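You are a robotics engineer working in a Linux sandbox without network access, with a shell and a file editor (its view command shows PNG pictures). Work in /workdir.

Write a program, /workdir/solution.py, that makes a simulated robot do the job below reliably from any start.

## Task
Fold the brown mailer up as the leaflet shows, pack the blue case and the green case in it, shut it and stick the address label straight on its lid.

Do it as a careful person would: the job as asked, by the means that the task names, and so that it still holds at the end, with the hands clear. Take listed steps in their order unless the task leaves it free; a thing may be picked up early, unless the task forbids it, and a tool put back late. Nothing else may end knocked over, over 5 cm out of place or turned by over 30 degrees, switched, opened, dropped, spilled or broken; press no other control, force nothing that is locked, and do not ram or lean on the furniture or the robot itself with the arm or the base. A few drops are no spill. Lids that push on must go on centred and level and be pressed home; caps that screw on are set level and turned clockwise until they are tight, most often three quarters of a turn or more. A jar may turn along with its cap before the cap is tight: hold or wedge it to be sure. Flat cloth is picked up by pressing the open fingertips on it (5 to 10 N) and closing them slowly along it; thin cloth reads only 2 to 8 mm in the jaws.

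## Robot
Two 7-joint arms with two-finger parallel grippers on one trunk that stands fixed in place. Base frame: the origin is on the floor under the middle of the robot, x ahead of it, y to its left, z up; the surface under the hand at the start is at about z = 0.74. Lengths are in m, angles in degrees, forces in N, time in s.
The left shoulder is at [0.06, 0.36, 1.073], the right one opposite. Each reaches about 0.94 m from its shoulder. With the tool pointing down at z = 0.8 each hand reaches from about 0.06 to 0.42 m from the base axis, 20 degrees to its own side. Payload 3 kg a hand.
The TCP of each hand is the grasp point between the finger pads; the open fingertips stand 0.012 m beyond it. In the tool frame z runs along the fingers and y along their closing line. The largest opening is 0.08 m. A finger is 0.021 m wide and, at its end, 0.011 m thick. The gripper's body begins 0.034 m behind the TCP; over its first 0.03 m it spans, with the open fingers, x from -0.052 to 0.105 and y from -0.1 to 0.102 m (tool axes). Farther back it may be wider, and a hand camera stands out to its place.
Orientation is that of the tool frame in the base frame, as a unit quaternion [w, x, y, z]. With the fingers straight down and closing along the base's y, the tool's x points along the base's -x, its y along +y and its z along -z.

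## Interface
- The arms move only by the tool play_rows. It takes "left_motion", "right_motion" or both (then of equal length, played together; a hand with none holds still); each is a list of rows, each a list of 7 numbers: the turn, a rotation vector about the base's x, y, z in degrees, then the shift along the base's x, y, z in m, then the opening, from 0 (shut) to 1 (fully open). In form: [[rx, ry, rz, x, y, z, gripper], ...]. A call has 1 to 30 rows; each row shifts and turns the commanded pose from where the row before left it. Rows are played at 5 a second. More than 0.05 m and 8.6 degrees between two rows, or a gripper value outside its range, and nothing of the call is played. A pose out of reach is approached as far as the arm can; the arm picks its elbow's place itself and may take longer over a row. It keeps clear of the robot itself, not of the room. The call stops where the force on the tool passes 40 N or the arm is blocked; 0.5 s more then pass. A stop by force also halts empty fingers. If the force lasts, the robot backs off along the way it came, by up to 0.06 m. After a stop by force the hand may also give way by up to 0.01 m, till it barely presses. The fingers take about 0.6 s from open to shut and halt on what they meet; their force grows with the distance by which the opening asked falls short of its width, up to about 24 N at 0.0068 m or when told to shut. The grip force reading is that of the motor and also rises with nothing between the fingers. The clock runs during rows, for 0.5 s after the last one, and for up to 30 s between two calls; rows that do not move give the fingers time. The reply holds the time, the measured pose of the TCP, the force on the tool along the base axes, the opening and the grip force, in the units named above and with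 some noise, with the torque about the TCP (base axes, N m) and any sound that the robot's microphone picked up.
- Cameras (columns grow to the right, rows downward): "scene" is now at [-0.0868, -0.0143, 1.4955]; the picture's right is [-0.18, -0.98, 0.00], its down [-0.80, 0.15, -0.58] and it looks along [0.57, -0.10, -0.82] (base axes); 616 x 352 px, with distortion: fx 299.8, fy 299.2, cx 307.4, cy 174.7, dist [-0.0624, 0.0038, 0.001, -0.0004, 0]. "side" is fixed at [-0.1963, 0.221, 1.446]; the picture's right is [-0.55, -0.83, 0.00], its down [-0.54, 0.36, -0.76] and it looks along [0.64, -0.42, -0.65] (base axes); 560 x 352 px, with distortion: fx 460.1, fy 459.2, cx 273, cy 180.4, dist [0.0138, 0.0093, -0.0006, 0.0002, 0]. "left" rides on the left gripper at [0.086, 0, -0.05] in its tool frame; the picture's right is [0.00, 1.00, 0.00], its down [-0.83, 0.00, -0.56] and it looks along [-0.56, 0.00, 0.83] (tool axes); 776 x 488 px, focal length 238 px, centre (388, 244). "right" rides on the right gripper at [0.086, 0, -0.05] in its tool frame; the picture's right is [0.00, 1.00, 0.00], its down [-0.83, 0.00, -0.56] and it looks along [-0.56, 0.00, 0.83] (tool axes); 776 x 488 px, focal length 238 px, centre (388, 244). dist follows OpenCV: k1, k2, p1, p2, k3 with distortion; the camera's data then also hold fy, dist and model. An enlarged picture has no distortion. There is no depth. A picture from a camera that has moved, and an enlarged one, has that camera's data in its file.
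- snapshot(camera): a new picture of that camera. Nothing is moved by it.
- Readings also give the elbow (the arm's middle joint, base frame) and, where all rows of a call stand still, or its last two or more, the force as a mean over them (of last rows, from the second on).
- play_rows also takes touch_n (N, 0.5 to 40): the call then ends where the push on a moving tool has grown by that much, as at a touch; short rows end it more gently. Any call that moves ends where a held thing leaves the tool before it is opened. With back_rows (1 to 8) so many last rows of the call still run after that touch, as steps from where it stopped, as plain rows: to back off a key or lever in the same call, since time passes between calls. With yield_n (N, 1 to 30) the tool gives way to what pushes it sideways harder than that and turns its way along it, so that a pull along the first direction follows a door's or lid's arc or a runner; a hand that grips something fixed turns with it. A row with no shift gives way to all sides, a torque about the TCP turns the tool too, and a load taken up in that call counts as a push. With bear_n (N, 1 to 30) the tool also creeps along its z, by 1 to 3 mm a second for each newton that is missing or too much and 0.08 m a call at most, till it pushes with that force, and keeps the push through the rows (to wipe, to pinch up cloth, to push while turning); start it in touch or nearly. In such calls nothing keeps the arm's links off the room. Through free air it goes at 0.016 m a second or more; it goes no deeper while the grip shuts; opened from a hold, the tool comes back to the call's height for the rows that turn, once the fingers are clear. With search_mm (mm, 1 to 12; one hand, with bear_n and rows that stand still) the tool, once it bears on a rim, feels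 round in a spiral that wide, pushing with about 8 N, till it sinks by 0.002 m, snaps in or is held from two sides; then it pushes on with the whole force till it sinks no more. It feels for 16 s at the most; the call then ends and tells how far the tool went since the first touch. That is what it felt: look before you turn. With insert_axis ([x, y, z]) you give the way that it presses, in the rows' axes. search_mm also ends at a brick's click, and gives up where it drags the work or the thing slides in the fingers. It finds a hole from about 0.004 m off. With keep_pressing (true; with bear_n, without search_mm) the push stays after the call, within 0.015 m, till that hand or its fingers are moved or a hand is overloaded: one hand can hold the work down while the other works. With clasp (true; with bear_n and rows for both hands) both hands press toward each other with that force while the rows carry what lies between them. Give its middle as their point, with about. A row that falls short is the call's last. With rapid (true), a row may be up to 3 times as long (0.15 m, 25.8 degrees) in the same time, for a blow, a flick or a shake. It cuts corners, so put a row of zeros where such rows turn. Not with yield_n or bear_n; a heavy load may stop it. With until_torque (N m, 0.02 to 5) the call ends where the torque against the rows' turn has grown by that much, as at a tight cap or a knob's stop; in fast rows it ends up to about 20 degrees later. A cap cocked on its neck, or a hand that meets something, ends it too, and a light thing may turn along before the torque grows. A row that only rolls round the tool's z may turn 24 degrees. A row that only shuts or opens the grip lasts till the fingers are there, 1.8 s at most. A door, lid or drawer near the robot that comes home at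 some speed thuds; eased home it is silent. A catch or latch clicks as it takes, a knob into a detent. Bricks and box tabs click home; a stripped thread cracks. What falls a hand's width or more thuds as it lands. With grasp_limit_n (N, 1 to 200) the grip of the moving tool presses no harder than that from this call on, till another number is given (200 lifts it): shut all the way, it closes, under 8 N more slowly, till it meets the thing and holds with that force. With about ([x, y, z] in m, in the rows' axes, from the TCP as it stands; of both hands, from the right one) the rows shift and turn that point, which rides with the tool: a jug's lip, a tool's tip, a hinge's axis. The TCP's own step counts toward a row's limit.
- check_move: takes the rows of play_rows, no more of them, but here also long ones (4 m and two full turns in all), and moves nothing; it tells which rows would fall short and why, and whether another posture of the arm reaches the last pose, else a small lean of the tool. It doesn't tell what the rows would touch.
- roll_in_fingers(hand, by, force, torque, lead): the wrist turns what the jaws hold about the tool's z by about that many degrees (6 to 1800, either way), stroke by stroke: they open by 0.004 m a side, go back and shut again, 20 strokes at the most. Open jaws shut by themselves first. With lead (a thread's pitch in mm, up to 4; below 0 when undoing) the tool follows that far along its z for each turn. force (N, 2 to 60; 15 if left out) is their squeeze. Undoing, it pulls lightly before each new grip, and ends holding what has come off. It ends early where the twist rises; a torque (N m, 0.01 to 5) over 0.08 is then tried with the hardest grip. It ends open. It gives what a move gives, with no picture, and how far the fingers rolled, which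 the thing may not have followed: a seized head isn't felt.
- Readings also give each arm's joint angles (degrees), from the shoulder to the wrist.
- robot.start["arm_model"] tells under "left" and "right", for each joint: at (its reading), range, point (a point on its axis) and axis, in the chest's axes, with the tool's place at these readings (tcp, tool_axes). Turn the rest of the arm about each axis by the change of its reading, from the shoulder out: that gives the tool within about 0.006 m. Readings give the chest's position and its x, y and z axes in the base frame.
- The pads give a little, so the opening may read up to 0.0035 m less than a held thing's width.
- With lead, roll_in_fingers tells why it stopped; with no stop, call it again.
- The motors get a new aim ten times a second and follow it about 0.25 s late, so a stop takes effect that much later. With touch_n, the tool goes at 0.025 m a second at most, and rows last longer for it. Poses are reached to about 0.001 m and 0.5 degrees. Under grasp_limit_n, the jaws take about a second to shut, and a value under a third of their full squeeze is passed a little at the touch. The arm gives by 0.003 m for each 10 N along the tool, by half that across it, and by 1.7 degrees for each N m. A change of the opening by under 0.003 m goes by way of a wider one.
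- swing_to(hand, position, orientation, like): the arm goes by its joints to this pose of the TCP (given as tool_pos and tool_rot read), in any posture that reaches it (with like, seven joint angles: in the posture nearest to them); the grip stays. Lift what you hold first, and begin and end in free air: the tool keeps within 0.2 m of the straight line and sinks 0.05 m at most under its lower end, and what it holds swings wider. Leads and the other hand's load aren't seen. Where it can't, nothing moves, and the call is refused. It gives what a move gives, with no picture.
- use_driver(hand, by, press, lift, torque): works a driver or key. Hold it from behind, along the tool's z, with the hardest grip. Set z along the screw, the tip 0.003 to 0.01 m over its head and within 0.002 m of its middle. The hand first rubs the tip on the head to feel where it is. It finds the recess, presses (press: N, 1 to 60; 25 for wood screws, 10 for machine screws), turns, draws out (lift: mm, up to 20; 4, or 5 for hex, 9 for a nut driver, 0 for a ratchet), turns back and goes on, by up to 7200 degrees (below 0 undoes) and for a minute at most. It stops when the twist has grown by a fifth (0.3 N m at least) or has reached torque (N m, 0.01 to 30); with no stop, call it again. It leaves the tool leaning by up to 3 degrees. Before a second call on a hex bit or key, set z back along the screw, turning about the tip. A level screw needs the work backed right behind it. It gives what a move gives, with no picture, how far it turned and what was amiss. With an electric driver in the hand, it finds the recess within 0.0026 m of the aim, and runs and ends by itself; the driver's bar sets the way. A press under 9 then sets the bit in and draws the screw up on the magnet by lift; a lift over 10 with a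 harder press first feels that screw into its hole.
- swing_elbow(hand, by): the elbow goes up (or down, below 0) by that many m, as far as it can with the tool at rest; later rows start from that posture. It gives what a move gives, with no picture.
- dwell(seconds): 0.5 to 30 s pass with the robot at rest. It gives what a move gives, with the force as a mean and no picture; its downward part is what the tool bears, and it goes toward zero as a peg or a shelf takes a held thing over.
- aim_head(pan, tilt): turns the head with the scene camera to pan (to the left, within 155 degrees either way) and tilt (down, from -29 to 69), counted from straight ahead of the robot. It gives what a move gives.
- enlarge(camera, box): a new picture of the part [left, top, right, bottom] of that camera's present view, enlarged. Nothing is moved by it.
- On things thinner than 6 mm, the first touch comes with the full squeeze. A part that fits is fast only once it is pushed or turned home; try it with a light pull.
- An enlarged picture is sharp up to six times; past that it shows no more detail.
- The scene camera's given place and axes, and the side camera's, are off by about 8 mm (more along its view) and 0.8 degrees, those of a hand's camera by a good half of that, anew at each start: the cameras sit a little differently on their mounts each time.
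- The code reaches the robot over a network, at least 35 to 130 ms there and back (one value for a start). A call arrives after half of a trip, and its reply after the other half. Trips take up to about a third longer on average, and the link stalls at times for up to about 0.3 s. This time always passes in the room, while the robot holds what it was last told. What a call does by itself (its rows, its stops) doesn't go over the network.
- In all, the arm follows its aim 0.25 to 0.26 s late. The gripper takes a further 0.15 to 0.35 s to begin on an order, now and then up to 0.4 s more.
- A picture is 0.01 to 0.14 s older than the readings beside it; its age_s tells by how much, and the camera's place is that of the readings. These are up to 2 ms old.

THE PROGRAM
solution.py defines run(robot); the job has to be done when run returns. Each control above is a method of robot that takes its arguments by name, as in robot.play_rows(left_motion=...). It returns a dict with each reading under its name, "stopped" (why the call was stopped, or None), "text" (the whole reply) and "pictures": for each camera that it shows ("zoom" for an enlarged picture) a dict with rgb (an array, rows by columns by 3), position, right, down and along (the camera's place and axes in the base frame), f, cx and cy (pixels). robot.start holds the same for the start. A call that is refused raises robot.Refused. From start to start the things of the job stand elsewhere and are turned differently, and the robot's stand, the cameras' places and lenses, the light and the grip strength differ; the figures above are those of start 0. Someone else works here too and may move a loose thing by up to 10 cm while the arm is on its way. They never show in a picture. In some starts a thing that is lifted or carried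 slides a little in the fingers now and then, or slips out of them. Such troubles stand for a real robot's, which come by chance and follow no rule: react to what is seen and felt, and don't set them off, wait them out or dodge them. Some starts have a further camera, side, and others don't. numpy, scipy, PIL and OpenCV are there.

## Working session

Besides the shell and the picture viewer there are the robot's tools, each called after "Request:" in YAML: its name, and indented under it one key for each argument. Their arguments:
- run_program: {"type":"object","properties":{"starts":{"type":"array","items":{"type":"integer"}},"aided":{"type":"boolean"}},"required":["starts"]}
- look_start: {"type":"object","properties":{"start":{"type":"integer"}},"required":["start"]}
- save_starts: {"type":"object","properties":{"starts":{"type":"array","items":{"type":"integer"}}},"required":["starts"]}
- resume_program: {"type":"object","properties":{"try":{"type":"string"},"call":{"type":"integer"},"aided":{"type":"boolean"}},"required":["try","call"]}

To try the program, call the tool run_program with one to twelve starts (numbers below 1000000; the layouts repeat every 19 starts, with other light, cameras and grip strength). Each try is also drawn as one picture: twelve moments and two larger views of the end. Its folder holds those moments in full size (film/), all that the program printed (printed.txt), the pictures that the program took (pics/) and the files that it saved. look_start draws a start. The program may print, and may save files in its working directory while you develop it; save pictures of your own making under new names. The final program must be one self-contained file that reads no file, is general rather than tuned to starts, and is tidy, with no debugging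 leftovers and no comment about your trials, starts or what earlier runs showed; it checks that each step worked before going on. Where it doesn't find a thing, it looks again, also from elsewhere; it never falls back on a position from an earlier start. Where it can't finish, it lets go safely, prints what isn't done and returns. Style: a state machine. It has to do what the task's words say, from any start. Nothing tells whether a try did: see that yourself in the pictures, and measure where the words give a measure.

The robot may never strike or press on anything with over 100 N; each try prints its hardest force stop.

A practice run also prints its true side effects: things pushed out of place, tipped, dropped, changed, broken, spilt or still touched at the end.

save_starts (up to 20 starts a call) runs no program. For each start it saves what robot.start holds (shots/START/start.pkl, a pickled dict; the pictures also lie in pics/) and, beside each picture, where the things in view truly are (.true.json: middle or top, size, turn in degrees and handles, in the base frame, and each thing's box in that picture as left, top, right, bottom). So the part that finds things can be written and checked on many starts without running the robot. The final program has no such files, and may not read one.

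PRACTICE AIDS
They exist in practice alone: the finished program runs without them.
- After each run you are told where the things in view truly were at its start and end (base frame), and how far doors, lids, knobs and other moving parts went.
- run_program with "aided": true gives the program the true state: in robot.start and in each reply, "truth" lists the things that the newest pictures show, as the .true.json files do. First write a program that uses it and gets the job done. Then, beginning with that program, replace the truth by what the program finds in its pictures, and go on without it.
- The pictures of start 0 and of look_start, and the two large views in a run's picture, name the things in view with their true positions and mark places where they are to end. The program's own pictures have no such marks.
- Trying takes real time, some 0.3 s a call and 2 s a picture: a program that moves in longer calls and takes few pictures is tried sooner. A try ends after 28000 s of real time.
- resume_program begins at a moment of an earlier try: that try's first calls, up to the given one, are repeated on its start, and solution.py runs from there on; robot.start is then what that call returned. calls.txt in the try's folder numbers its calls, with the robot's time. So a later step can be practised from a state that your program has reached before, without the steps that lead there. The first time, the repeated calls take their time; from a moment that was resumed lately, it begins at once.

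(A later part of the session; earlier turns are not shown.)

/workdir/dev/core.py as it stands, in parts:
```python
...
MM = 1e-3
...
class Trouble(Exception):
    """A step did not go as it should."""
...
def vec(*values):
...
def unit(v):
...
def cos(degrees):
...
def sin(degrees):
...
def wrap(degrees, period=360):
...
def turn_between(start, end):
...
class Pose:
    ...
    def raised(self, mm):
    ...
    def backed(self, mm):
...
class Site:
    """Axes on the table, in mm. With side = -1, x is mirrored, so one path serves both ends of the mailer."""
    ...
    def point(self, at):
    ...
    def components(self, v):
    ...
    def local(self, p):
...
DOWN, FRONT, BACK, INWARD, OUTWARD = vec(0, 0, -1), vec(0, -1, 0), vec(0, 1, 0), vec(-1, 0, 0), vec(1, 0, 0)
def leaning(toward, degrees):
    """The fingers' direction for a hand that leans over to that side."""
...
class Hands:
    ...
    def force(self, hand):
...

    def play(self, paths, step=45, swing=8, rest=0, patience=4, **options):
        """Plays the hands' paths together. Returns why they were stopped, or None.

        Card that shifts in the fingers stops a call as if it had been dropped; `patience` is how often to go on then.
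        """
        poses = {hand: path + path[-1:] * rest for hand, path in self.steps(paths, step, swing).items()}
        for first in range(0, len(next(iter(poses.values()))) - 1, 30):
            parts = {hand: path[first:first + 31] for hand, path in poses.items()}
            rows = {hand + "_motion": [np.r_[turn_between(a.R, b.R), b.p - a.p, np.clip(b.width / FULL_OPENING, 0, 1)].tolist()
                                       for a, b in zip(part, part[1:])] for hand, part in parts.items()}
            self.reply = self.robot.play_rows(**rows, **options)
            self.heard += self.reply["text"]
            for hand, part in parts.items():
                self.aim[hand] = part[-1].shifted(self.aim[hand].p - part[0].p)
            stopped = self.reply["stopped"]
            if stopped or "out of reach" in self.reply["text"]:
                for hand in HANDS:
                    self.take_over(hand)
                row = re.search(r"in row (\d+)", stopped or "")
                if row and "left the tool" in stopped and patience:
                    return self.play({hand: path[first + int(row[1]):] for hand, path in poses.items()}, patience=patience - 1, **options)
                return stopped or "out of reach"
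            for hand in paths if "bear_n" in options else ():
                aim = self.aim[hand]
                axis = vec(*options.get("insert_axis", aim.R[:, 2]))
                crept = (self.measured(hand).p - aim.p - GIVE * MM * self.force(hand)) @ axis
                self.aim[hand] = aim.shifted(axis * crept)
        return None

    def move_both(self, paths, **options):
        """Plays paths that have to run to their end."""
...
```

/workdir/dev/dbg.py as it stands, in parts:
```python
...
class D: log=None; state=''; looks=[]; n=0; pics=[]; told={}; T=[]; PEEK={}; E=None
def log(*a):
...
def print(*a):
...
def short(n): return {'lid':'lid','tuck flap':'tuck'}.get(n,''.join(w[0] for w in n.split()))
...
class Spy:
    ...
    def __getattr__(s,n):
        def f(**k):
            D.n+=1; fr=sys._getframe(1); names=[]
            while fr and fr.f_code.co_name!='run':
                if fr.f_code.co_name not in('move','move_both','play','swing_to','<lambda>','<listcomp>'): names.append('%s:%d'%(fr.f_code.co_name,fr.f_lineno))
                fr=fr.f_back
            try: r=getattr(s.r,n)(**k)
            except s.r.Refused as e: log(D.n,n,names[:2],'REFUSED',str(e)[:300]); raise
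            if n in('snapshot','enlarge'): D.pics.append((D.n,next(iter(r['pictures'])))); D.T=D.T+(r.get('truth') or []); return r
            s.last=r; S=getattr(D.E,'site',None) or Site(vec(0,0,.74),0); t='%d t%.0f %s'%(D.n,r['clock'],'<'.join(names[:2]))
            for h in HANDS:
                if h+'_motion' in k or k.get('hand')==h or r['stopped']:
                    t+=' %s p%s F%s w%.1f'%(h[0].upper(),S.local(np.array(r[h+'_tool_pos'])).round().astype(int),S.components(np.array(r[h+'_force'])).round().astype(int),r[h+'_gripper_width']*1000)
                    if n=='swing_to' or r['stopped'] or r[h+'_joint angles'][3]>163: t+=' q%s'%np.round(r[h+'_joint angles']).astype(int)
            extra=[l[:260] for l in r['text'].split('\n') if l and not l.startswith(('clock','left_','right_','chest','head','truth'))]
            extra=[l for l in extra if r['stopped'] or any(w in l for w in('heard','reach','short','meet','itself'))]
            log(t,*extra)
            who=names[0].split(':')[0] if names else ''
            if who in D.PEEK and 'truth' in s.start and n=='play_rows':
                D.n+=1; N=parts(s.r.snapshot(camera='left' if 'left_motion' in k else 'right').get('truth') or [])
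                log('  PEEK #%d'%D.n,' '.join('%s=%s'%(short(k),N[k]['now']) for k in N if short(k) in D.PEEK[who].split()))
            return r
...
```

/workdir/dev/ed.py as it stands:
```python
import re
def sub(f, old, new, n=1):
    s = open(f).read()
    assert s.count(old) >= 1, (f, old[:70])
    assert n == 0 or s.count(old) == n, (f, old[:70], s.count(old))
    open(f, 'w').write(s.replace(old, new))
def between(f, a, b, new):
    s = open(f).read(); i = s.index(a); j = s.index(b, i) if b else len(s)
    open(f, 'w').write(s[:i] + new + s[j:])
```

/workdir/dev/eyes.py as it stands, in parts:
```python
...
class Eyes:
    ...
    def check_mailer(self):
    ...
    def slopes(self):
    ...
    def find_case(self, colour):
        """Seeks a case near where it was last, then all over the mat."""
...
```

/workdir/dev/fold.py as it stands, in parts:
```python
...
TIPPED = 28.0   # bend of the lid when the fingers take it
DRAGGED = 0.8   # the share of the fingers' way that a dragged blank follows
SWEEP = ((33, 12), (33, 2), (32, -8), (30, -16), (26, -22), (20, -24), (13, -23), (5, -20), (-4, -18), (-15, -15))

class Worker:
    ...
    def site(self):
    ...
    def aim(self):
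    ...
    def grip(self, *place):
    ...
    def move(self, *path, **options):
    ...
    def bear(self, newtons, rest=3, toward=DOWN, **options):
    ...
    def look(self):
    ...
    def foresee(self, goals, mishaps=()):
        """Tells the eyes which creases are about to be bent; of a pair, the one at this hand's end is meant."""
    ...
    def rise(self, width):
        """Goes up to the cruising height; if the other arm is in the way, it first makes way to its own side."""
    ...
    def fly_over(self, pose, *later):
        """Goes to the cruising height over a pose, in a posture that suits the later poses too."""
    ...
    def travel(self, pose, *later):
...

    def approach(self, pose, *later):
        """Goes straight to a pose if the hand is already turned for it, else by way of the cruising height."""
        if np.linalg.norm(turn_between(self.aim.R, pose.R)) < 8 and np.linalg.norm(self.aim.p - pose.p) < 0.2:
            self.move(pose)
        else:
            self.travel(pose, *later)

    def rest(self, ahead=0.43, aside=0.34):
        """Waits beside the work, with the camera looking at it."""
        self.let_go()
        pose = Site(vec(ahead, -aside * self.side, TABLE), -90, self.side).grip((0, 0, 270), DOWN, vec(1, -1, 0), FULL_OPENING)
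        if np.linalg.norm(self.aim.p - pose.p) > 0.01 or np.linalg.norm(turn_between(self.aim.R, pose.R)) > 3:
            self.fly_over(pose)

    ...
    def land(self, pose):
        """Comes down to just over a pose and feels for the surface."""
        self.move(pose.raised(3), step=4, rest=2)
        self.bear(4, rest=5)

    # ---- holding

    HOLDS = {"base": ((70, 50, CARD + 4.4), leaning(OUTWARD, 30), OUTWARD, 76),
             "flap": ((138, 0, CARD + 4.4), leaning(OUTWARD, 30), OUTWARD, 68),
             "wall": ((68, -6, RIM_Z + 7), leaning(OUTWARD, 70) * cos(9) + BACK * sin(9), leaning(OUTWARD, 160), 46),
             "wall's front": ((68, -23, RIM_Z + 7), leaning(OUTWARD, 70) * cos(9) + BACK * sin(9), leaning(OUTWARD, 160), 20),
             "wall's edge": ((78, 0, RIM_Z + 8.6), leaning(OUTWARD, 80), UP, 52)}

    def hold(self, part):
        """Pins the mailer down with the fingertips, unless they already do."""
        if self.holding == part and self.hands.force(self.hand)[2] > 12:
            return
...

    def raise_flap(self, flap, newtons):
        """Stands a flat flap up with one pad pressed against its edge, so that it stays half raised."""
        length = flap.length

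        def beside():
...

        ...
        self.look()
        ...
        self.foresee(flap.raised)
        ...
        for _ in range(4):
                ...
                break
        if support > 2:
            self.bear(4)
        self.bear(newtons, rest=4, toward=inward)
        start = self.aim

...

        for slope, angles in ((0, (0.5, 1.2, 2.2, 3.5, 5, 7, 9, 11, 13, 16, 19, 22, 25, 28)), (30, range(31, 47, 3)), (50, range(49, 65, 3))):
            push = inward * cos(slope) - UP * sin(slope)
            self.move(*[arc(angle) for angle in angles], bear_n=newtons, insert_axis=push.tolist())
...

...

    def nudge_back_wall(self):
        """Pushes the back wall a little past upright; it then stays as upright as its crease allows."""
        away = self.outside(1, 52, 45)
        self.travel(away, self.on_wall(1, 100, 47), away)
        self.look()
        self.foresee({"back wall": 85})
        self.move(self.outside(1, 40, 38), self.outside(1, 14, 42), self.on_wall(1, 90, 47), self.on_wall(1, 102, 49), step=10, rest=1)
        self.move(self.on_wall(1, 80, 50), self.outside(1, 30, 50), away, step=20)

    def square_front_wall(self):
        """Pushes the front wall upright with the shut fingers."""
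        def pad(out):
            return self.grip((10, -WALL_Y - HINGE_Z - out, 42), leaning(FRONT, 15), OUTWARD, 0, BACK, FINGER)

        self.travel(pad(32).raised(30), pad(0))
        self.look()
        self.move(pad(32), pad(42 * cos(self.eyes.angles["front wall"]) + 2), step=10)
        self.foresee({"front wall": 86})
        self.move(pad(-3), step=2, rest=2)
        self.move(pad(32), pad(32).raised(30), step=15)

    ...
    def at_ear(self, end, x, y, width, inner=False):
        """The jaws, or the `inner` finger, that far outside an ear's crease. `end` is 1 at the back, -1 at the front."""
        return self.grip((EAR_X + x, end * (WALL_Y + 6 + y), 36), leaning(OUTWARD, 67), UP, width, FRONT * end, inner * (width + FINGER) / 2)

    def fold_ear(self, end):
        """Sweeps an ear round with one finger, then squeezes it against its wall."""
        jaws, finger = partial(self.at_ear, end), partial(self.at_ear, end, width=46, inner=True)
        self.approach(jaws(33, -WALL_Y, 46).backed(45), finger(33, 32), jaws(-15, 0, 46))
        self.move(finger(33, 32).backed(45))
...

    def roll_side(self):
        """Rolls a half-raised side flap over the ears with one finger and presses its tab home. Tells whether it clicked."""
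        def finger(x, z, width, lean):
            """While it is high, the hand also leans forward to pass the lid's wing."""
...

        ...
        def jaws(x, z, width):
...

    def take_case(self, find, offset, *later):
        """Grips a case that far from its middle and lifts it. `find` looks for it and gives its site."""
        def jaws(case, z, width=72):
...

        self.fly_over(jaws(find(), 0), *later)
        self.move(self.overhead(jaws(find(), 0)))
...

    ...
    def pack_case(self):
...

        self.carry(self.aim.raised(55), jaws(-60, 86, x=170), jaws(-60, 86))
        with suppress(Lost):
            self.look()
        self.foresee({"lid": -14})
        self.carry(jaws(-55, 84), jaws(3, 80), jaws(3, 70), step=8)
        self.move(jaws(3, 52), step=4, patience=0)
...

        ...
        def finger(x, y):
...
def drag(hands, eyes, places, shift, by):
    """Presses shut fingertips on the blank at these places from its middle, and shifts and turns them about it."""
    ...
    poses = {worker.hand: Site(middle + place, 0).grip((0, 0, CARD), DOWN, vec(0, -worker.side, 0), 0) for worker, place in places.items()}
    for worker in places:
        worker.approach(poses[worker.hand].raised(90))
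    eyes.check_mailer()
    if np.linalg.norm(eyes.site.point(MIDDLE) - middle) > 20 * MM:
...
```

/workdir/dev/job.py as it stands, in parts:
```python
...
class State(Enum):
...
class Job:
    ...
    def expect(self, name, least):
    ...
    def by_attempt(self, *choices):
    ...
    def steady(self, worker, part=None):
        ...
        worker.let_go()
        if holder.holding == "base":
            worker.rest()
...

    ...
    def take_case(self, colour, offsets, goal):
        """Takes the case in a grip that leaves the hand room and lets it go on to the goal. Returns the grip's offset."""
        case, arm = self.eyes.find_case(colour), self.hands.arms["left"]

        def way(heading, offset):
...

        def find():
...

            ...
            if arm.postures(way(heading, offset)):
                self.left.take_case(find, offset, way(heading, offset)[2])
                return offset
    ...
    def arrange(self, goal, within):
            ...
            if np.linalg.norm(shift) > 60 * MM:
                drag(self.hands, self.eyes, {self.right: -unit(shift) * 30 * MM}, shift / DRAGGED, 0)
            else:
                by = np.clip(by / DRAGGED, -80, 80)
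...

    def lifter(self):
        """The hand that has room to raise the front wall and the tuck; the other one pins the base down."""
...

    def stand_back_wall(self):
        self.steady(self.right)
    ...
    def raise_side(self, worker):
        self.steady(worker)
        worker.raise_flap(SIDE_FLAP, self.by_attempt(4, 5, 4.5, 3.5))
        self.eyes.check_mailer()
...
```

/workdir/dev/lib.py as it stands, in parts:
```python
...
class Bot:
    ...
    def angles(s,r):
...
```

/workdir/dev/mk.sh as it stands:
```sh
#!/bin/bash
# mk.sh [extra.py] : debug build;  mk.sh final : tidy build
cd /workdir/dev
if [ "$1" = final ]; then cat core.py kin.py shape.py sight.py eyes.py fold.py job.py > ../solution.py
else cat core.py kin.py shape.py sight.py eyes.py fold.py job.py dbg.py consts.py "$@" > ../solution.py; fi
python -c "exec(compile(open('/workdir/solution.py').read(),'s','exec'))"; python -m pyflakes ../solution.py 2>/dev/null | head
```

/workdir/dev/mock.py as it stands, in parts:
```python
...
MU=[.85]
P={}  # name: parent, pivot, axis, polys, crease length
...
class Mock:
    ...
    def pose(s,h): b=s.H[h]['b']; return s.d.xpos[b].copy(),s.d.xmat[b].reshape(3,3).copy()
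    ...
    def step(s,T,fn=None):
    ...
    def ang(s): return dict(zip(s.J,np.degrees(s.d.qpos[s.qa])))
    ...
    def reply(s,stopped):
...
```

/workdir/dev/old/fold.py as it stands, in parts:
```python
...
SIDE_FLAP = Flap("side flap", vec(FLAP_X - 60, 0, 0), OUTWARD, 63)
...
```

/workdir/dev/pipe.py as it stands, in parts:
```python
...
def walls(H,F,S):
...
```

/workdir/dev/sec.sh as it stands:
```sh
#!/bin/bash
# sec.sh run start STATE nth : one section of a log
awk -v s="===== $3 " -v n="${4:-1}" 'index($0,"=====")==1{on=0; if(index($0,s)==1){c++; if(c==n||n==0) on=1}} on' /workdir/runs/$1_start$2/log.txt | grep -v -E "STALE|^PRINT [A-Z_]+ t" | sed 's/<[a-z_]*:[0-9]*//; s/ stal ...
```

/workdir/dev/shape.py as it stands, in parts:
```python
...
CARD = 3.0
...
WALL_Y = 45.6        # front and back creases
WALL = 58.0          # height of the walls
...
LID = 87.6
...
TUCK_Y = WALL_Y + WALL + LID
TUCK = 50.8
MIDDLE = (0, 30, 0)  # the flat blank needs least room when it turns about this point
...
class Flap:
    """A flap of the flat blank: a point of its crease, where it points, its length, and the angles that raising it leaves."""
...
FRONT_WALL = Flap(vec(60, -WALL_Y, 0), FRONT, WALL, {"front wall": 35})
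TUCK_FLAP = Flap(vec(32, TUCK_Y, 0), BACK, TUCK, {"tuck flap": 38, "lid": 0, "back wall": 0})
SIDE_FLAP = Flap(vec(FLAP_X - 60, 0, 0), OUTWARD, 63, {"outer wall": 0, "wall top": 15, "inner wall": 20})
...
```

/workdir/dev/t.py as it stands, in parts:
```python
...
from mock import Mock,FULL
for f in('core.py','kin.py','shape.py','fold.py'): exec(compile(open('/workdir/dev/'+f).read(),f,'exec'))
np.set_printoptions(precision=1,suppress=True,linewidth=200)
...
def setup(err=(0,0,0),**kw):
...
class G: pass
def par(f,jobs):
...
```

```bash
cd /workdir/dev; mkdir -p old66; cp core.py kin.py shape.py sight.py eyes.py fold.py job.py dbg.py old66/; cat > /tmp/e.py <<'E'
from ed import *
# reach tolerance
sub('core.py','''            if stopped or "out of reach" in self.reply["text"]:
''','''            if stopped or self.fell_short():
''')
sub('core.py','''    def play(self, paths, step=45,''','''    def fell_short(self):
        misses = re.findall(r"short by ([\\d.]+) m and ([\\d.]+) degrees", self.reply["text"])
        return "out of reach" in self.reply["text"] and (not misses or any(float(way) > 3 * MM or float(angle) > 2 for way, angle in misses))

    def play(self, paths, step=45,''')
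# approach / drag
between('fold.py','    def approach(self, pose, *later):','    def rest(self','''    def is_near(self, pose):
        return np.linalg.norm(turn_between(self.aim.R, pose.R)) < 8 and np.linalg.norm(self.aim.p - pose.p) < 0.2

    def approach(self, pose, *later):
        """Goes straight to a pose if the hand is already turned for it, else by way of the cruising height."""
        if not self.is_near(pose):
            self.fly_over(pose, *later)
        self.move(pose)

''')
sub('fold.py','''    for worker in places:
        worker.approach(poses[worker.hand].raised(90))
''','''    if not all(worker.is_near(poses[worker.hand]) for worker in places):
        for worker in places:
            worker.rise(0)
        for worker in places:
            worker.fly_over(poses[worker.hand])
    hands.move_both({hand: [pose.raised(90)] for hand, pose in poses.items()})
''')
sub('job.py','''                drag(self.hands, self.eyes, {self.right: -unit(shift) * 30 * MM}, shift / DRAGGED, 0)
''','''                ahead = np.clip(0.45 - self.eyes.site.point(MIDDLE)[0] - shift[0] / 2, 0, 0.07)
                drag(self.hands, self.eyes, {self.right: vec(ahead, 0, 0) - unit(shift) * 30 * MM}, shift / DRAGGED, 0)
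''')
# holds
sub('fold.py','''             "flap": ((138, 0,''','''             "lid": ((59, 150, CARD + 5), leaning(OUTWARD, 35), OUTWARD, 40),
             "flap": ((143, 0,''')
sub('shape.py','Flap(vec(32, TUCK_Y, 0)','Flap(vec(40, TUCK_Y, 0)')
between('job.py','    def lifter(self):','    def stand_back_wall','''    def lifter(self, part):
        """The hand that has room to raise the front wall and the tuck; the other one pins that part down."""
        lifter, holder = (self.left, self.right) if self.bench.walls.origin[0] < 0.4 else (self.right, self.left)
        if holder.holding != part:
            lifter.rest()
        holder.hold(part)
        return lifter

    def raise_front(self):
        lifter = self.lifter("base")
        if np.linalg.norm(self.eyes.site.origin - self.bench.overhang.origin) > 25 * MM:
            return State.ARRANGE
        lifter.raise_flap(FRONT_WALL, self.by_attempt(7, 9, 5.5, 12))
        self.expect("front wall", 22)

    def raise_tuck(self):
        """A flap that slips off the pad keeps a slight bend, which gives the pad a better hold the next time."""
        for newtons in self.by_attempt((4, 5), (3.5, 6.5)):
            self.lifter("lid").raise_flap(TUCK_FLAP, newtons)
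            self.eyes.check_mailer()
            if self.eyes.angles["tuck flap"] > 22:
                return
        raise Trouble("the tuck flap did not stay up")

''')
sub('job.py','if holder.holding == "base":','if holder.holding == "lid":')
# seat the pad
sub('fold.py','''        if support > 2:
            self.bear(4)
''','''        for seating in (9, 2.5) if support > 2 else ():
            self.bear(seating, rest=4)
''')
# nudge
between('fold.py','    def nudge_back_wall(self):','    def square_front_wall','''    def nudge_back_wall(self):
        """Pushes the lid, and the back wall with it, a little past upright; the wall then stays as upright as its crease allows."""
        def tips(slope, out=0):
            return self.grip((32, WALL_Y + 10 + (WALL + LID) * cos(slope) + out, (WALL + LID) * sin(slope)), leaning(BACK, 10), BACK, 10)

        def behind():
            slope = min(self.eyes.slopes())
            return tips(slope, TUCK * cos(slope - 12) + 12)

        self.travel(behind().raised(80), behind(), tips(NUDGED))
        self.look()
        away, slope = behind(), min(self.eyes.slopes())
        self.foresee({"back wall": 85})
        self.move(away.raised(80), away, step=25)
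        self.move(*map(tips, np.linspace(slope, NUDGED, 5)), step=10, rest=1)
        self.move(tips(90), tips(80), tips(74), step=10)
        self.move(tips(70).raised(80), step=25)

''')
sub('fold.py','''DRAGGED = 0.8''','''NUDGED = 106.0  # how far the lid is pushed to set the back wall upright
DRAGGED = 0.8''')
# ears
sub('fold.py','(5, -20), (-4, -18), (-15, -15))','(5, -20), (-4, -18), (-11, -15))')
sub('fold.py','end * (WALL_Y + 6 + y), 36), leaning(OUTWARD, 67)','end * (WALL_Y + 6 + y), 35), leaning(OUTWARD, 68)')
between('fold.py','        self.approach(jaws(33, -WALL_Y, 46)','    def roll_side','''        name = "back ear" if end > 0 else "front ear"
        self.approach(jaws(33, -WALL_Y, 46).backed(25), finger(33, 32), jaws(-11, 0, 46))
        self.move(finger(33, 32).backed(25))
        self.look()
        self.foresee({name: 92})
        self.move(finger(33, 32))
        self.move(*[finger(*at) for at in SWEEP], step=7)
        if np.linalg.norm(self.hands.force(self.hand)) > 12:
            self.foresee({name: 55})
            raise Trouble(f"the {name} is jammed")
        self.move(*[jaws(-11, y, width) for y, width in ((6, 32), (1, 22), (-2, 14), (-3, 7.5))], rest=4)
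        self.move(*[jaws(*at) for at in ((-11, -6, 26), (-10, -10, 42), (-4, -12, 52), (10, -12, 52))], step=6)
        self.move(self.aim.backed(50))

''')
# cases
sub('fold.py','''    def take_case(self, find, offset, *later):
        """Grips a case that far from its middle and lifts it. `find` looks for it and gives its site."""''','''    def take_case(self, last_seen, find, offset, *later):
        """Grips a case that far from its middle and lifts it. `find` looks for it and gives its site."""''')
sub('fold.py','self.fly_over(jaws(find(), 0), *later)','self.fly_over(jaws(last_seen, 0), *later)')
sub('job.py','''        case, arm = self.eyes.find_case(colour), self.hands.arms["left"]
''','''        with suppress(Lost):
            self.eyes.find_case(colour)
        case, arm = self.eyes.cases[colour], self.hands.arms["left"]
''')
sub('job.py','self.left.take_case(find, offset,','self.left.take_case(Site(case.origin, heading), find, offset,')
# debug
sub('dbg.py',"S.local(np.array(r[h+'_tool_pos'])).round().astype(int),S.comp","'[%.0f %.0f %.1f]'%tuple(S.local(np.array(r[h+'_tool_pos']))),S.comp")
E
PYTHONPATH=. python /tmp/e.py; cat > t9.py <<'E'
from t import *
import mock,t
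def nudge(bw,lid,tuck,N=106,dahl=-1):
    t.NUDGED=N
    r,L,R=setup((0,0,0),sets=dict(fw=86,bw=85,lid=lid,tuck=tuck,rfe=92,rbe=92),now=dict(bw=bw),dahl=dahl)
    with contextlib.redirect_stdout(io.StringIO()): L.hold('flap')
    r.log('held'); G.E.check_mailer(); R.nudge_back_wall(); r.step(1); r.log('end')
def ear(err,mu,bw,end):
    mock.MU[0]=mu
    r,L,R=setup(err,sets=dict(fw=86,bw=bw+3,lid=4,rfe=92 if end>0 else -13,rbe=-13,lbe=-13,lfe=-13),dahl=0)
    with contextlib.redirect_stdout(io.StringIO()): L.hold('flap'); r.log('held')
    R.fold_ear(end); r.step(1); r.log('end')
if __name__=='__main__': par(eval(sys.argv[1]),eval(sys.argv[2]))
E
python t9.py nudge "[(70,4,0),(77,6,-8),(82,0,0),(70,4,0,102)]"; python t9.py ear "[((0,0,0),.85,77,1),((0,0,0),.85,77,-1),((2,2,0),.85,77,1),((-2,-2,0),1.1,77,1),((2,2,0),.85,85,-1),((-2,-2,0),.85,70,1)]"
```

```text
(70, 4, 0)
held       t=11 fw=80 bw=69 lid=2 rfe=85(92) rbe=85(92) lwt=-2 liw=2 | at -0.7 -0.3 z0.1 yaw-0.0 tilt0  | Lfin-liw:12
end        t=23 fw=80 bw=85(93) lid=4(21) rfe=85 rbe=85 lwt=-2 liw=2 | at -1.0 -0.3 z0.1 yaw-0.1 tilt0  | Lfin-liw:12 Rbod-tuck:1 Rfin-tuck:2 Rfin-lid:1
(77, 6, -8)
held       t=11 fw=80 bw=75 lid=4 tuck=-6(0) rfe=85(92) rbe=85(92) lwt=-2 liw=2 | at -1.5 -0.4 z0.1 yaw-0.0 tilt0  | Lfin-liw:12
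end        t=23 fw=80 bw=85(93) lid=6(22) tuck=-6 rfe=85 rbe=85 lwt=-2 liw=2 | at -1.8 -0.4 z0.1 yaw-0.1 tilt0  | Lfin-liw:12 Rbod-tuck:0 Rfin-tuck:1 Rfin-lid:2
(82, 0, 0)
held       t=11 fw=80 bw=78 rfe=85(92) rbe=85(92) lwt=-2 liw=2 | at -1.1 -0.4 z0.1 yaw-0.0 tilt0  | Lfin-liw:11
end        t=23 fw=80 bw=85(93) lid=4(21) rfe=85 rbe=85 lwt=-2 liw=2 | at -1.4 -0.4 z0.1 yaw-0.1 tilt0  | Lfin-liw:12 Rbod-tuck:0 Rfin-tuck:2 Rfin-lid:3
(70, 4, 0, 102)
held       t=11 fw=80 bw=69 lid=2 rfe=85(92) rbe=85(92) lwt=-2 liw=2 | at -0.7 -0.3 z0.1 yaw-0.0 tilt0  | Lfin-liw:12
end        t=23 fw=80 bw=84(93) lid=4(15) rfe=85 rbe=85 lwt=-2 liw=2 | at -0.8 -0.3 z0.1 yaw-0.1 tilt0  | Lfin-liw:12 Rbod-tuck:1 Rfin-tuck:1 Rfin-lid:2
((0, 0, 0), 0.85, 77, 1)
end        t=26 fw=83 bw=77(88) lid=3 rfe=88 rbe=87(154) lfe=-12 lbe=-12 lwt=-2 liw=2 | at 0.0 0.2 z0.1 yaw0.1 tilt0  | Lfin-liw:13 Rfin-rbe:4 Rpad-rbe:7 Rpad-bw:10
((0, 0, 0), 0.85, 77, -1)
end        t=26 fw=80(91) bw=76 lid=3 rfe=87(153) rbe=-12 lfe=-12 lbe=-12 lwt=-2 liw=2 | at -1.1 0.2 z0.1 yaw-0.3 tilt0  | Lfin-liw:13 Rfin-rfe:4 Rpad-rfe:6 Rpad-fw:8
((2, 2, 0), 0.85, 77, 1)
end        t=26 fw=83 bw=76(87) lid=3 rfe=88 rbe=84(149) lfe=-12 lbe=-12 lwt=-2 liw=2 | at -0.1 0.3 z0.0 yaw0.1 tilt0  | Lfin-lwt:2 Lfin-liw:9 Rfin-rbe:4 Rpad-rbe:8 Rpad-bw:11
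((-2, -2, 0), 1.1, 77, 1)
end        t=26 fw=83 bw=79(91) lid=3 rfe=88 rbe=88(158) lfe=-12 lbe=-12 lwt=-2 liw=2 | at -0.6 0.2 z0.1 yaw-0.1 tilt0  | Lfin-liw:13 Rfin-rbe:4 Rpad-rbe:6 Rpad-bw:10
((2, 2, 0), 0.85, 85, -1)
end        t=26 fw=81(90) bw=85 lid=3 rfe=83(147) rbe=-12 lfe=-12 lbe=-12 lwt=-2 liw=2 | at -0.6 0.3 z0.0 yaw-0.1 tilt0  | Lfin-lwt:2 Lfin-liw:11 Rfin-rfe:4 Rpad-rfe:6 Rpad-fw:9 Rbod-rbe:0
((-2, -2, 0), 0.85, 70, 1)
end        t=26 fw=83 bw=71(84) lid=3 rfe=88 rbe=91(159) lfe=-12 lbe=-12 lwt=-2 liw=2 | at -1.1 0.1 z0.0 yaw-0.2 tilt0  | Lfin-liw:13 Rfin-rbe:3 Rpad-rbe:7 Rpad-bw:10
```

```bash
cd /workdir/dev; sed -i 's/^NUDGED = 106.0/NUDGED = 104.0/' fold.py; cp fold.py /tmp/fold_new.py; cp old66/fold.py fold.py; python t9.py ear "[((0,0,0),.85,77,-1),((2,2,0),.85,85,-1),((-2,-2,0),.85,85,-1)]"; cp /tmp/fold_new.py fold.py; sed -i 's/(-2, 14), (-3, 7.5))/(-2, 14), (-3, 6.5))/' fold.py;  python t9.py ear "[((0,0,0),.85,77,-1),((2,2,0),.85,85,-1),((-2,-2,0),.85,85,-1)]"; grep -h -E "^PRINT (RIGHT|LEFT)_EARS" ../runs/066*/log.txt | cut -c7-100 | head -20
```

```text
((0, 0, 0), 0.85, 77, -1)
end        t=26 fw=80(91) bw=76 lid=3 rfe=89(158) rbe=-12 lfe=-12 lbe=-12 | at -1.0 0.4 z0.1 yaw-0.3 tilt0  | Lfin-lwt:12 Rfin-rfe:4 Rpad-rfe:7 Rpad-fw:6
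((2, 2, 0), 0.85, 85, -1)
end        t=26 fw=81(91) bw=85 lid=3 rfe=87(154) rbe=-12 lfe=-12 lbe=-12 | at -0.2 -0.0 z0.0 yaw0.0 tilt0  | Lfin-lwt:12 Rfin-rfe:4 Rpad-rfe:5 Rpad-fw:6 Rbod-rbe:0
((-2, -2, 0), 0.85, 85, -1)
end        t=26 fw=79(91) bw=85 lid=3 rfe=88(161) rbe=-12 lfe=-12 lbe=-12 lwt=-2 liw=2 | at -1.2 0.6 z0.0 yaw-0.4 tilt0  | Lfin-lwt:12 Rfin-rfe:5 Lfin-liw:1 Rpad-rfe:7 Rpad-fw:5 Rbod-rbe:0
((0, 0, 0), 0.85, 77, -1)
end        t=26 fw=81(91) bw=76 lid=3 rfe=89(156) rbe=-12 lfe=-12 lbe=-12 lwt=-2 liw=2 | at -1.1 0.2 z0.1 yaw-0.3 tilt0  | Lfin-liw:13 Rfin-rfe:4 Rpad-rfe:6 Rpad-fw:8
((2, 2, 0), 0.85, 85, -1)
end        t=26 fw=82(90) bw=85 lid=3 rfe=85(151) rbe=-12 lfe=-12 lbe=-12 lwt=-2 liw=2 | at -0.6 0.3 z0.0 yaw-0.1 tilt0  | Lfin-lwt:2 Lfin-liw:11 Rfin-rfe:4 Rpad-rfe:9 Rpad-fw:11 Rbod-rbe:0
((-2, -2, 0), 0.85, 85, -1)
end        t=26 fw=80(91) bw=85 lid=3 rfe=92(161) rbe=-12 lfe=-12 lbe=-12 lwt=-2 liw=2 | at -1.4 0.4 z0.0 yaw-0.5 tilt0  | Lfin-liw:13 Rfin-rfe:5 Rpad-rfe:6 Rpad-fw:9 Rbod-rbe:0
RIGHT_EARS t472 #350 @459 -73 -95 bw=70 rfe=91 rbe=94 
LEFT_EARS t651 #484 @468 -88 -87 tuck=-20 lfe=93 lbe=94 TRUE rbe:89.4
RIGHT_EARS t424 #321 @481 -5 -93 bw=71 rfe=93 rbe=94 
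LEFT_EARS t642 #487 @480 -49 -87 bw=84 tuck=-20 lfe=94 lbe=93 
RIGHT_EARS t452 #340 @488 39 -89 bw=83 rfe=92 rbe=90 
LEFT_EARS t638 #474 @483 -37 -87 lfe=93 lbe=94 
RIGHT_EARS t524 #384 @515 -70 -91 rfe=94 rbe=91 TRUE rbe:61.6
LEFT_EARS t765 #541 @513 -103 -95 lid=14 tuck=6 lfe=93 lbe=66 
LEFT_EARS t786 #558 @515 -106 -96 lbe=83 
RIGHT_EARS t532 #380 @455 -113 -96 bw=71 rfe=99 rbe=95 rlw=4 
RIGHT_EARS t444 #334 @473 -13 -95 bw=71 rfe=89 rbe=94 
RIGHT_EARS t389 #301 @470 4 -94 bw=71 rfe=98 rbe=93 
RIGHT_EARS t465 #337 @453 9 -98 bw=70 rfe=91 rbe=91 
RIGHT_EARS t709 #611 @459 41 -95 rfe=92 
RIGHT_EARS t737 #637 @448 41 -99 bw=71 rfe=97 rbe=92 TRUE rfe:91.0
RIGHT_EARS t386 #284 @556 14 -93 bw=71 rfe=93 rbe=93 rlw=4 
RIGHT_EARS t529 #392 @456 -47 -97 bw=71 rfe=90 rbe=94 
RIGHT_EARS t523 #385 @456 -65 -97 bw=71 rfe=91 rbe=95 
```

```bash
cd /workdir/dev; cat >> t9.py <<'E'
E
sed -i "s/^if __name__.*/def tuck(N):\n    r,L,R=setup((0,0,0),sets=dict(fw=36))\n    L.hold('lid'); r.log('held'); R.raise_flap(TUCK_FLAP,N); r.step(1); r.log('end')\n&/" t9.py; python t9.py tuck "[(4,),(5,)]"; time python stub.py "[4,6,13,0]"
```

```text
(4,)
held       t=11 fw=36 | at 0.0 0.0 z0.0 yaw-0.0 tilt0  | Lfin-lid:7
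end        t=37 fw=36 tuck=5(25) | at -1.5 2.6 z0.1 yaw-0.9 tilt0  | Lfin-lid:7 Rfin-table:5 Rpad-tuck:5
(5,)
held       t=11 fw=36 | at 0.0 0.0 z0.0 yaw-0.0 tilt0  | Lfin-lid:7
end        t=37 fw=35 tuck=5(25) | at -1.8 2.9 z0.1 yaw-1.1 tilt0  | Lfin-lid:8 Rfin-table:5 Rpad-tuck:5
4 t802 looks 66 ok  ARRANGE r drag q4 167; FRONT_FL r hold q4 167; PLACE r rise q4 167; BACK_WAL l hold q4 167; FRONT_WA l rise q4 167; FRONT_WA l draw q4 167; LABEL r lay_label bigswing 288
6 t793 looks 66 ok  
13 t822 looks 70 ok  
0 t841 looks 70 ok  BACK_WAL l hold q4 167; FRONT_WA l rise q4 167
real	0m54.227s
user	1m42.758s
sys	0m0.092s
```

```bash
cd /workdir/dev; cat > t10.py <<'E'
from t import *
import mock,t
def go(N,part='lid',mu=.85):
    mock.MU[0]=mu
    r,L,R=setup((0,0,0),sets=dict(fw=36)); W=R
    with contextlib.redirect_stdout(io.StringIO()): L.hold(part); r.log('held')
    rows=[]; st=r.step; d=r.d; m=r.m
    def step(T,fn=None):
        st(T,fn); a=r.ang(); h=r.H[W.hand]; P=W.site.local(r.pose(W.hand)[0]); F=W.site.components(h['F'])
        if 13<P[2]<70 and P[1]<213.5 and (not rows or abs(P[2]-rows[-1][1])>2.5):
            b=m.body('tuck').id; Rt=d.xmat[b].reshape(3,3); c=[(round(float((Rt.T@(d.contact[j].pos-d.xpos[b]))[2]*1000),2),round(d.contact[j].dist*1000,2)) for j in range(d.ncon) if {m.geom(int(g)).name[:9] for g in d.contact[j].geom}>={'tuck.0'} and any(m.geom(int(g)).name.startswith('right') for g in d.contact[j].geom)]
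            rows.append((P[1],P[2])); print(np.array([P[1],P[2],F[1],F[2],a['bw'],a['lid'],a['tuck']]),c[:2])
    r.step=step
    W.raise_flap(TUCK_FLAP,N); r.log('end')
if __name__=='__main__': par(go,eval(sys.argv[1]))
E
python t10.py "[(4,),(6,)]"
```

```text
(4,)
[212.9  14.8   0.1   0.2  -0.2   0.1   0.1] []
[210.7  17.3   3.8  -0.1  -0.1   0.    3.1] [(-0.05, -0.18)]
[210.5  19.8   3.9  -0.1  -0.3   0.1   5.8] [(-0.01, -0.19)]
[210.   22.6   3.9  -0.1  -0.1   0.    9. ] [(0.06, -0.17)]
[209.4  25.2   4.   -0.2  -0.2   0.1  11.9] [(0.15, -0.17)]
[208.6  28.1   3.9  -0.2  -0.2   0.1  15. ] [(0.27, -0.18)]
[207.8  30.6   3.9  -0.2  -0.2   0.1  17.9] [(0.44, -0.16)]
[206.6  33.6   3.9  -0.2  -0.2   0.1  21.1] [(0.73, -0.16)]
[203.3  37.5  -0.    0.   -0.2   0.1   4.5] []
[200.4  40.2   0.   -0.   -0.2   0.1   4.5] []
[197.   43.    0.    0.   -0.2   0.2   4.5] []
[193.2  45.7   0.    0.   -0.2   0.    4.5] []
[188.7  48.3   0.1  -0.1  -0.1   0.    4.5] []
[182.5  50.9   0.    0.   -0.2   0.1   4.6] []
[173.3  53.4   0.3  -0.1  -0.2   0.    4.5] []
[162.5  56.   -0.    0.   -0.2   0.1   4.5] []
[163.5  58.7  -0.8  -0.   -0.2   0.1   4.5] []
[182.5  62.2   1.3  -1.1  -0.2   0.1   4.5] []
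[185.2  65.9   1.   -0.8  -0.2   0.1   4.5] []
end        t=36 fw=36 tuck=5(25) | at -1.5 2.6 z0.1 yaw-0.9 tilt0  | Lfin-lid:7 Rfin-table:5 Rpad-tuck:5
(6,)
[212.9  14.8   0.1   0.2  -0.2   0.1   0.1] []
[209.9  17.4   5.4  -0.   -0.2   0.1   3.2] [(-0.05, -0.24)]
[209.5  19.9   5.6   0.   -0.2   0.1   6. ] [(-0.03, -0.25)]
[209.   22.7   5.6   0.1  -0.2   0.1   9.2] [(0.01, -0.25)]
[208.4  25.4   5.7   0.1  -0.3   0.2  12.2] [(0.07, -0.26)]
[207.5  28.3   5.7   0.2  -0.2   0.1  15.5] [(0.15, -0.25)]
[206.6  30.8   5.7   0.4  -0.2   0.1  18.4] [(0.26, -0.23)]
[205.6  33.3   5.7   0.5  -0.2   0.1  21.3] [(0.4, -0.23)]
[203.3  37.8   5.1   0.7  -0.2   0.1  25.9] [(1.2, -0.19)]
[198.7  40.4   0.    0.   -0.2   0.    5.4] []
[194.7  42.9   0.    0.   -0.2   0.1   5.3] []
[189.8  45.5   0.    0.   -0.2   0.1   5.4] []
[183.5  48.1   0.   -0.   -0.1   0.1   5.4] []
[168.7  50.8  -0.    0.   -0.2   0.1   5.3] []
[157.7  53.5  -0.    0.   -0.2   0.1   5.3] []
[158.7  56.1  -0.8  -0.   -0.3   0.1   5.4] []
[177.7  59.7   1.3  -1.1  -0.2   0.1   5.4] []
[180.5  63.4   1.   -0.8  -0.2   0.1   5.4] []
end        t=36 fw=35 tuck=5(26) | at -2.1 3.3 z0.1 yaw-1.2 tilt0  | Lfin-lid:7 Rfin-table:5 Rpad-tuck:6
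```

```bash
cd /workdir/dev; cat > /tmp/e.py <<'E'
from ed import *
sub('fold.py','''        for slope, angles in ((0, (0.5, 1.2, 2.2, 3.5, 5, 7, 9, 11, 13, 16, 19, 22, 25, 28)), (30, range(31, 47, 3)), (50, range(49, 65, 3))):
''','''        for slope, angles in LIFT:
''')
sub('fold.py','''SWEEP = ''','''LIFT = ((0, (0.5, 1.2, 2.2, 3.5, 5, 7, 9, 11, 13, 16, 19, 22, 25, 28)), (30, range(31, 47, 3)), (50, range(49, 65, 3)))
SWEEP = ''')
E
PYTHONPATH=. python /tmp/e.py; cat > t10.py <<'E'
from t import *
import mock,t
LIFTS={0:LIFT,
1:((10,(0.7,2,4,7,11,16,22,29,36,43)),(45,(48,53,58,64))),
2:((15,(1,3,7,13,21,30,39,47)),(50,(53,59,64))),
}
def go(what,N,lift,mu=.85,gain=1):
    mock.MU[0]=mu; t.LIFT=LIFTS[lift]
    if what=='side':
        r,L,R=setup((0,0,0),sets=dict(fw=76,bw=72,lid=5,rfe=88,lfe=92,rbe=88,lbe=92,row=47,rwt=47,riw=58),now=dict(fw=88,bw=84,row=89.5,rwt=90,riw=90.5),gain=gain); W,H,part,flap,n,ch=L,R,'wall',SIDE_FLAP,'liw',('low','lwt','liw')
    else: r,L,R=setup((0,0,0),sets=dict(fw=36),gain=gain); W,H,part,flap,n,ch=R,L,what,TUCK_FLAP,'tuck',('bw','lid','tuck')
    with contextlib.redirect_stdout(io.StringIO()): H.hold(part); r.log('held')
    rows=[]; st=r.step; d=r.d; m=r.m; b=m.body(n).id; out=[]
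    def step(T,fn=None):
        st(T,fn); a=r.ang(); h=r.H[W.hand]; P=W.site.local(r.pose(W.hand)[0]); F=W.site.components(h['F'])@flap.outward
        if 16<P[2]<62 and len(rows)+0<99 and (not rows or P[2]-rows[-1]>6) and abs(h['g']-.75)<.01 and G.on:
            Rt=d.xmat[b].reshape(3,3); c=[float((Rt.T@(d.contact[j].pos-d.xpos[b]))[2]*1000) for j in range(d.ncon) if any(m.geom(int(g)).name.startswith(n+'.') for g in d.contact[j].geom) and any(m.geom(int(g)).name.startswith(W.hand+'.pad') for g in d.contact[j].geom)]
            rows.append(P[2]); out.append('%s F%.1f %s'%('/'.join('%.0f'%a[k] for k in ch),F,'%.2f'%c[0] if c else '-'))
        if P[2]<15.5: G.on=1
    r.step=step; G.on=0
    W.raise_flap(flap,N); r.step(.5); print('   ',' | '.join(out),'=> %s'%'/'.join('%.0f'%r.ang()[k] for k in ch))
if __name__=='__main__': par(go,eval(sys.argv[1]))
E
python t10.py "[(w,N,l) for w,N in(('lid',4),('lid',6),('base',5),('side',4)) for l in (0,1,2)]"
```

```text
('lid', 4, 0)
    -0/0/2 F3.8 -0.06 | -0/0/9 F3.9 0.06 | -0/0/16 F3.9 0.31 | -0/0/23 F3.9 0.95 | -0/0/5 F0.0 - | -0/0/5 F-0.0 - | -0/0/5 F0.2 - | -0/0/5 F-0.4 - => -0/0/5
('lid', 4, 1)
    -0/0/2 F3.7 -0.05 | -0/0/9 F4.0 0.01 | -0/0/17 F4.2 0.16 | -0/0/24 F4.3 0.47 | -0/0/32 F4.3 1.12 | -0/0/10 F0.2 - | -0/0/10 F0.1 - | -0/0/10 F-0.0 - => -0/0/10
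('lid', 4, 2)
    -0/0/2 F3.7 -0.07 | -0/0/10 F4.2 -0.00 | -0/0/17 F4.5 0.09 | -0/0/25 F4.6 0.33 | -0/0/33 F4.5 0.85 | -0/0/12 F-0.0 - | -0/0/12 F-0.0 - => -0/0/12
('lid', 6, 0)
    -0/0/2 F5.3 -0.07 | -0/0/9 F5.6 0.01 | -0/0/16 F5.7 0.17 | -0/0/23 F5.6 0.48 | -0/0/5 F0.0 - | -0/0/5 F-0.0 - | -0/-0/5 F-0.0 - | -0/0/5 F1.3 - => -0/-0/5
('lid', 6, 1)
    -0/0/2 F5.2 -0.08 | -0/0/9 F5.7 -0.02 | -0/0/16 F5.8 0.07 | -0/0/24 F5.9 0.23 | -0/0/32 F5.8 0.58 | -0/0/13 F-0.0 - | -0/0/13 F0.1 - | -0/-0/13 F-0.8 - => -0/0/13
('lid', 6, 2)
    -0/0/2 F5.1 -0.08 | -0/0/10 F5.7 -0.03 | -0/0/17 F6.0 0.06 | -0/0/25 F6.1 0.19 | -0/0/34 F5.9 0.50 | -0/-0/15 F-0.0 - | -0/0/15 F0.3 - => -0/0/15
('base', 5, 0)
    -0/1/0 F4.8 -0.19 | -0/2/3 F5.3 -0.17 | -0/3/7 F6.0 -0.13 | -0/4/13 F6.4 -0.08 | -0/4/21 F6.2 0.07 | -0/3/32 F5.2 0.32 | -0/1/12 F4.0 - | -0/0/14 F-0.0 - => -0/0/14
('base', 5, 1)
    -0/1/0 F4.7 -0.19 | -0/2/3 F5.6 -0.17 | -0/3/8 F6.4 -0.14 | -0/3/16 F6.9 -0.10 | -0/2/27 F6.0 -0.03 | -0/1/37 F4.9 0.46 | -0/1/50 F4.4 1.19 | -0/0/23 F0.0 - => -0/0/23
('base', 5, 2)
    -0/1/0 F4.8 -0.19 | -0/2/4 F5.8 -0.17 | -0/3/10 F6.7 -0.14 | -0/2/19 F7.0 -0.09 | -0/1/31 F5.8 -0.01 | -0/1/43 F4.6 0.65 | -0/0/56 F4.1 - => -0/0/23
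('side', 4, 0)
    -1/1/1 F4.0 -0.07 | -1/4/4 F4.1 -0.06 | -1/6/7 F4.2 -0.03 | -0/9/10 F4.2 -0.01 | -0/12/13 F4.1 0.02 | -0/15/17 F4.0 0.07 | -0/18/20 F3.8 0.10 | -0/21/26 F3.4 0.16 => -0/9/19
('side', 4, 1)
    -0/0/0 F3.9 -0.07 | -1/4/4 F4.3 -0.06 | -1/7/7 F4.5 -0.04 | -0/10/11 F4.6 -0.02 | -0/13/14 F4.5 0.01 | -0/16/19 F4.2 0.03 | -0/20/23 F3.4 0.09 => -0/9/19
('side', 4, 2)
    -1/1/1 F4.0 -0.07 | -1/4/4 F4.5 -0.06 | -1/7/8 F4.9 -0.04 | -0/10/11 F5.0 -0.02 | -0/14/15 F4.8 0.01 | -0/16/19 F4.3 0.03 | -0/21/26 F3.1 0.09 => -0/9/19
```

```bash
cd /workdir/dev; for k in $(ls ../runs | grep ^066 | sed 's/.*start//'); do echo "== $k"; ./sec.sh 066 $k TUCK_FLAP 0 250 | awk '/ bear:985/{last=$0} /raise_flap:1127/{if(!n){sub(/.*p\[/,"[",last); sub(/ w.*/,"",last); printf "%s > ", last}; n=1; s=$0; sub(/.*p\[/,"[",s); sub(/ w.*/,"",s); printf "%s ", s} /look/{if(n){s=$0; sub(/.*@[^ ]* [^ ]* [^ ]* fw=[0-9]*/,"",s); print " =>" s}; n=0}' | tr -s ' '; done
```

```text
== 0
[-34 212 15] F[-1 4 3] > [-33 209 37] F[-2 7 1] [-36 204 52] F[-3 9 1] [-35 197 67] F[-4 11 3] => tuck=6
[-33 211 15] F[0 6 4] > [-34 207 38] F[-1 6 1] [-34 200 52] F[-1 9 4] [-34 187 61] F[-2 7 2] => lid=5 tuck=32
== 1
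[ 32 212 15] F[2 4 3] > [ 33 209 36] F[2 5 1] [ 34 204 52] F[3 9 1] [ 34 196 67] F[ 5 12 3] => lid=5 tuck=28
== 10
[ 33 217 15] F[0 2 3] > [ 33 211 35] F[2 4 0] [ 34 205 52] F[ 4 10 1] [ 36 197 66] F[ 5 13 4] => tuck=7
[ 33 211 14] F[2 5 3] > [ 33 208 38] F[1 6 1] [ 35 201 53] F[1 9 3] [ 34 189 62] F[2 5 3] => lid=4 tuck=35
== 13
[ 33 214 15] F[1 4 3] > [ 33 211 36] F[1 6 0] [ 33 206 53] F[3 9 1] [ 36 200 69] F[ 4 14 4] => lid=4 tuck=27
== 15
[-32 212 14] F[-1 5 4] > [-33 210 37] F[-1 7 0] [-34 204 51] F[-3 9 2] [-34 197 65] F[-4 11 3] => tuck=28
== 17
[ 31 213 14] F[1 5 3] > [ 33 210 37] F[1 6 0] [ 33 205 52] F[4 9 0] [ 34 196 67] F[ 5 12 3] => lid=4 tuck=28
== 18
[ 33 213 14] F[1 6 3] > [ 34 210 35] F[2 5 0] [ 35 204 52] F[ 3 10 1] [ 36 198 68] F[ 4 12 3] => lid=3 tuck=16
[ 33 211 14] F[-1 6 3] > [ 32 203 37] F[-1 5 1] [ 34 194 50] F[0 6 1] [ 34 178 57] F[0 4 2] => lid=4 tuck=37
== 3
[-32 215 15] F[-1 5 3] > [-32 208 36] F[ 0 -1 0] [-32 187 42] F[0 0 0] =>
[-32 214 14] F[0 6 2] > [-35 210 37] F[-1 7 1] [-35 206 52] F[-4 11 1] [-36 199 67] F[-4 13 4] => tuck=30
== 4
[-32 215 14] F[1 4 3] > [-34 211 36] F[-2 6 0] [-32 199 50] F[ 0 -1 0] [-32 178 48] F[0 0 0] =>
[-32 214 14] F[-1 6 3] > [-33 211 36] F[-3 8 1] [-34 206 54] F[-2 10 2] [-33 192 64] F[-1 0 -1] =>
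[-31 215 15] F[-1 3 4] > [-30 212 36] F[-1 5 0] [-34 202 51] F[0 0 0] [-30 183 52] F[0 0 0] => tuck=3
[-31 214 14] F[-2 7 2] > [-32 210 37] F[-2 9 1] [-31 193 46] F[ 0 -1 -1] [-31 168 41] F[0 0 0] =>
[-34 214 14] F[0 4 2] > [-35 212 37] F[-1 6 -1] [-33 203 51] F[-1 -1 1] [-33 182 51] F[0 1 0] =>
[-35 213 14] F[0 5 1] > [-36 211 37] F[-2 7 0] [-35 206 53] F[-3 10 2] [-36 191 65] F[0 0 0] =>
[-34 215 15] F[-1 5 3] > [-34 212 37] F[-1 4 0] [-35 208 51] F[-2 8 1] [-37 198 67] F[-3 12 4] => tuck=26
== 6
[ 34 212 15] F[1 5 4] > [ 34 209 36] F[3 6 0] [ 35 203 52] F[3 8 1] [ 35 195 67] F[ 5 11 5] => lid=3 tuck=28
== 7
[ 33 213 14] F[0 4 3] > [ 33 209 37] F[ 2 6 -1] [ 32 200 51] F[0 0 1] [ 32 179 49] F[0 1 0] =>
[ 33 214 15] F[0 7 1] > [ 34 211 37] F[2 6 0] [ 35 206 53] F[2 9 1] [ 36 198 69] F[ 4 14 4] => tuck=31
== 9
[-33 214 13] F[-3 4 2] > [-32 212 37] F[-3 6 2] [-33 206 52] F[-3 8 1] [-35 199 67] F[-3 12 3] =>
[-31 213 15] F[-1 5 3] > [-34 210 37] F[-2 7 1] [-34 205 53] F[-3 11 2] [-35 198 67] F[-4 12 5] => lid=4 tuck=30
```

```bash
cd /workdir/dev; cat > /tmp/e.py <<'E'
from ed import *
sub('fold.py','for slope, angles in LIFT:','for slope, angles in lift:')
sub('fold.py','def raise_flap(self, flap, newtons):','def raise_flap(self, flap, newtons, lift):')
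between('fold.py','LIFT = ((0,','SWEEP = ','''# the legs of a flap's way up: the slope of the push on its edge, and the flap's angle row by row
GENTLE = ((0, (0.5, 1.2, 2.2, 3.5, 5, 7, 9, 11, 13, 16, 19, 22, 25, 28)), (30, range(31, 47, 3)), (50, range(49, 65, 3)))
BRISK = ((10, (0.7, 2, 4, 7, 11, 16, 22, 29, 36, 43)), (45, (48, 53, 58, 64)))
''')
sub('shape.py','Flap(vec(40, TUCK_Y, 0)','Flap(vec(37, TUCK_Y, 0)')
sub('job.py','self.by_attempt(7, 9, 5.5, 12))','self.by_attempt(7, 9, 5.5, 12), GENTLE)')
sub('job.py','''        for newtons in self.by_attempt((4, 5), (3.5, 6.5)):
            self.lifter("lid").raise_flap(TUCK_FLAP, newtons)
''','''        part, lift = self.by_attempt(("lid", BRISK), ("base", GENTLE))
        for newtons in (4.5, 6):
            self.lifter(part).raise_flap(TUCK_FLAP, newtons, lift)
''')
sub('job.py','if holder.holding == "lid":','if holder.holding in ("base", "lid"):')
sub('job.py','worker.raise_flap(SIDE_FLAP, self.by_attempt(4, 5, 4.5, 3.5))','worker.raise_flap(SIDE_FLAP, *self.by_attempt((4, GENTLE), (4, BRISK), (3, BRISK), (5, GENTLE), (5, BRISK), (3, GENTLE)))')
sub('dbg.py',"if who in D.PEEK and 'truth' in s.start and n=='play_rows':","if who in D.PEEK and 'truth' in s.start and n=='play_rows' and (who!='raise_flap' or 'bear_n' in k and D.state!='FRONT_FLAP'):")
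sub('dbg.py',"for k in N if short(k) in D.PEEK[who].split()))","for k in N if short(k) in D.PEEK[who].split()),'at %s %.1f'%(S.local(vec(*N['']['centre'])),wrap(N['']['yaw']-S.yaw)) if '' in N else '')")
E
PYTHONPATH=. python /tmp/e.py; cat > e50.py <<'E'
D.PEEK={'raise_flap':'bw lid tuck row rwt riw low lwt liw','nudge_back_wall':'bw lid rbe'}
E
./mk.sh e50.py; python stub.py "[4,6]"
```

```text
4 t799 looks 66 ok  ARRANGE r drag q4 167; FRONT_FL r hold q4 167; PLACE r rise q4 167; BACK_WAL l hold q4 167; FRONT_WA l rise q4 167; FRONT_WA l draw q4 167; LABEL r lay_label bigswing 288
6 t790 looks 66 ok  
```

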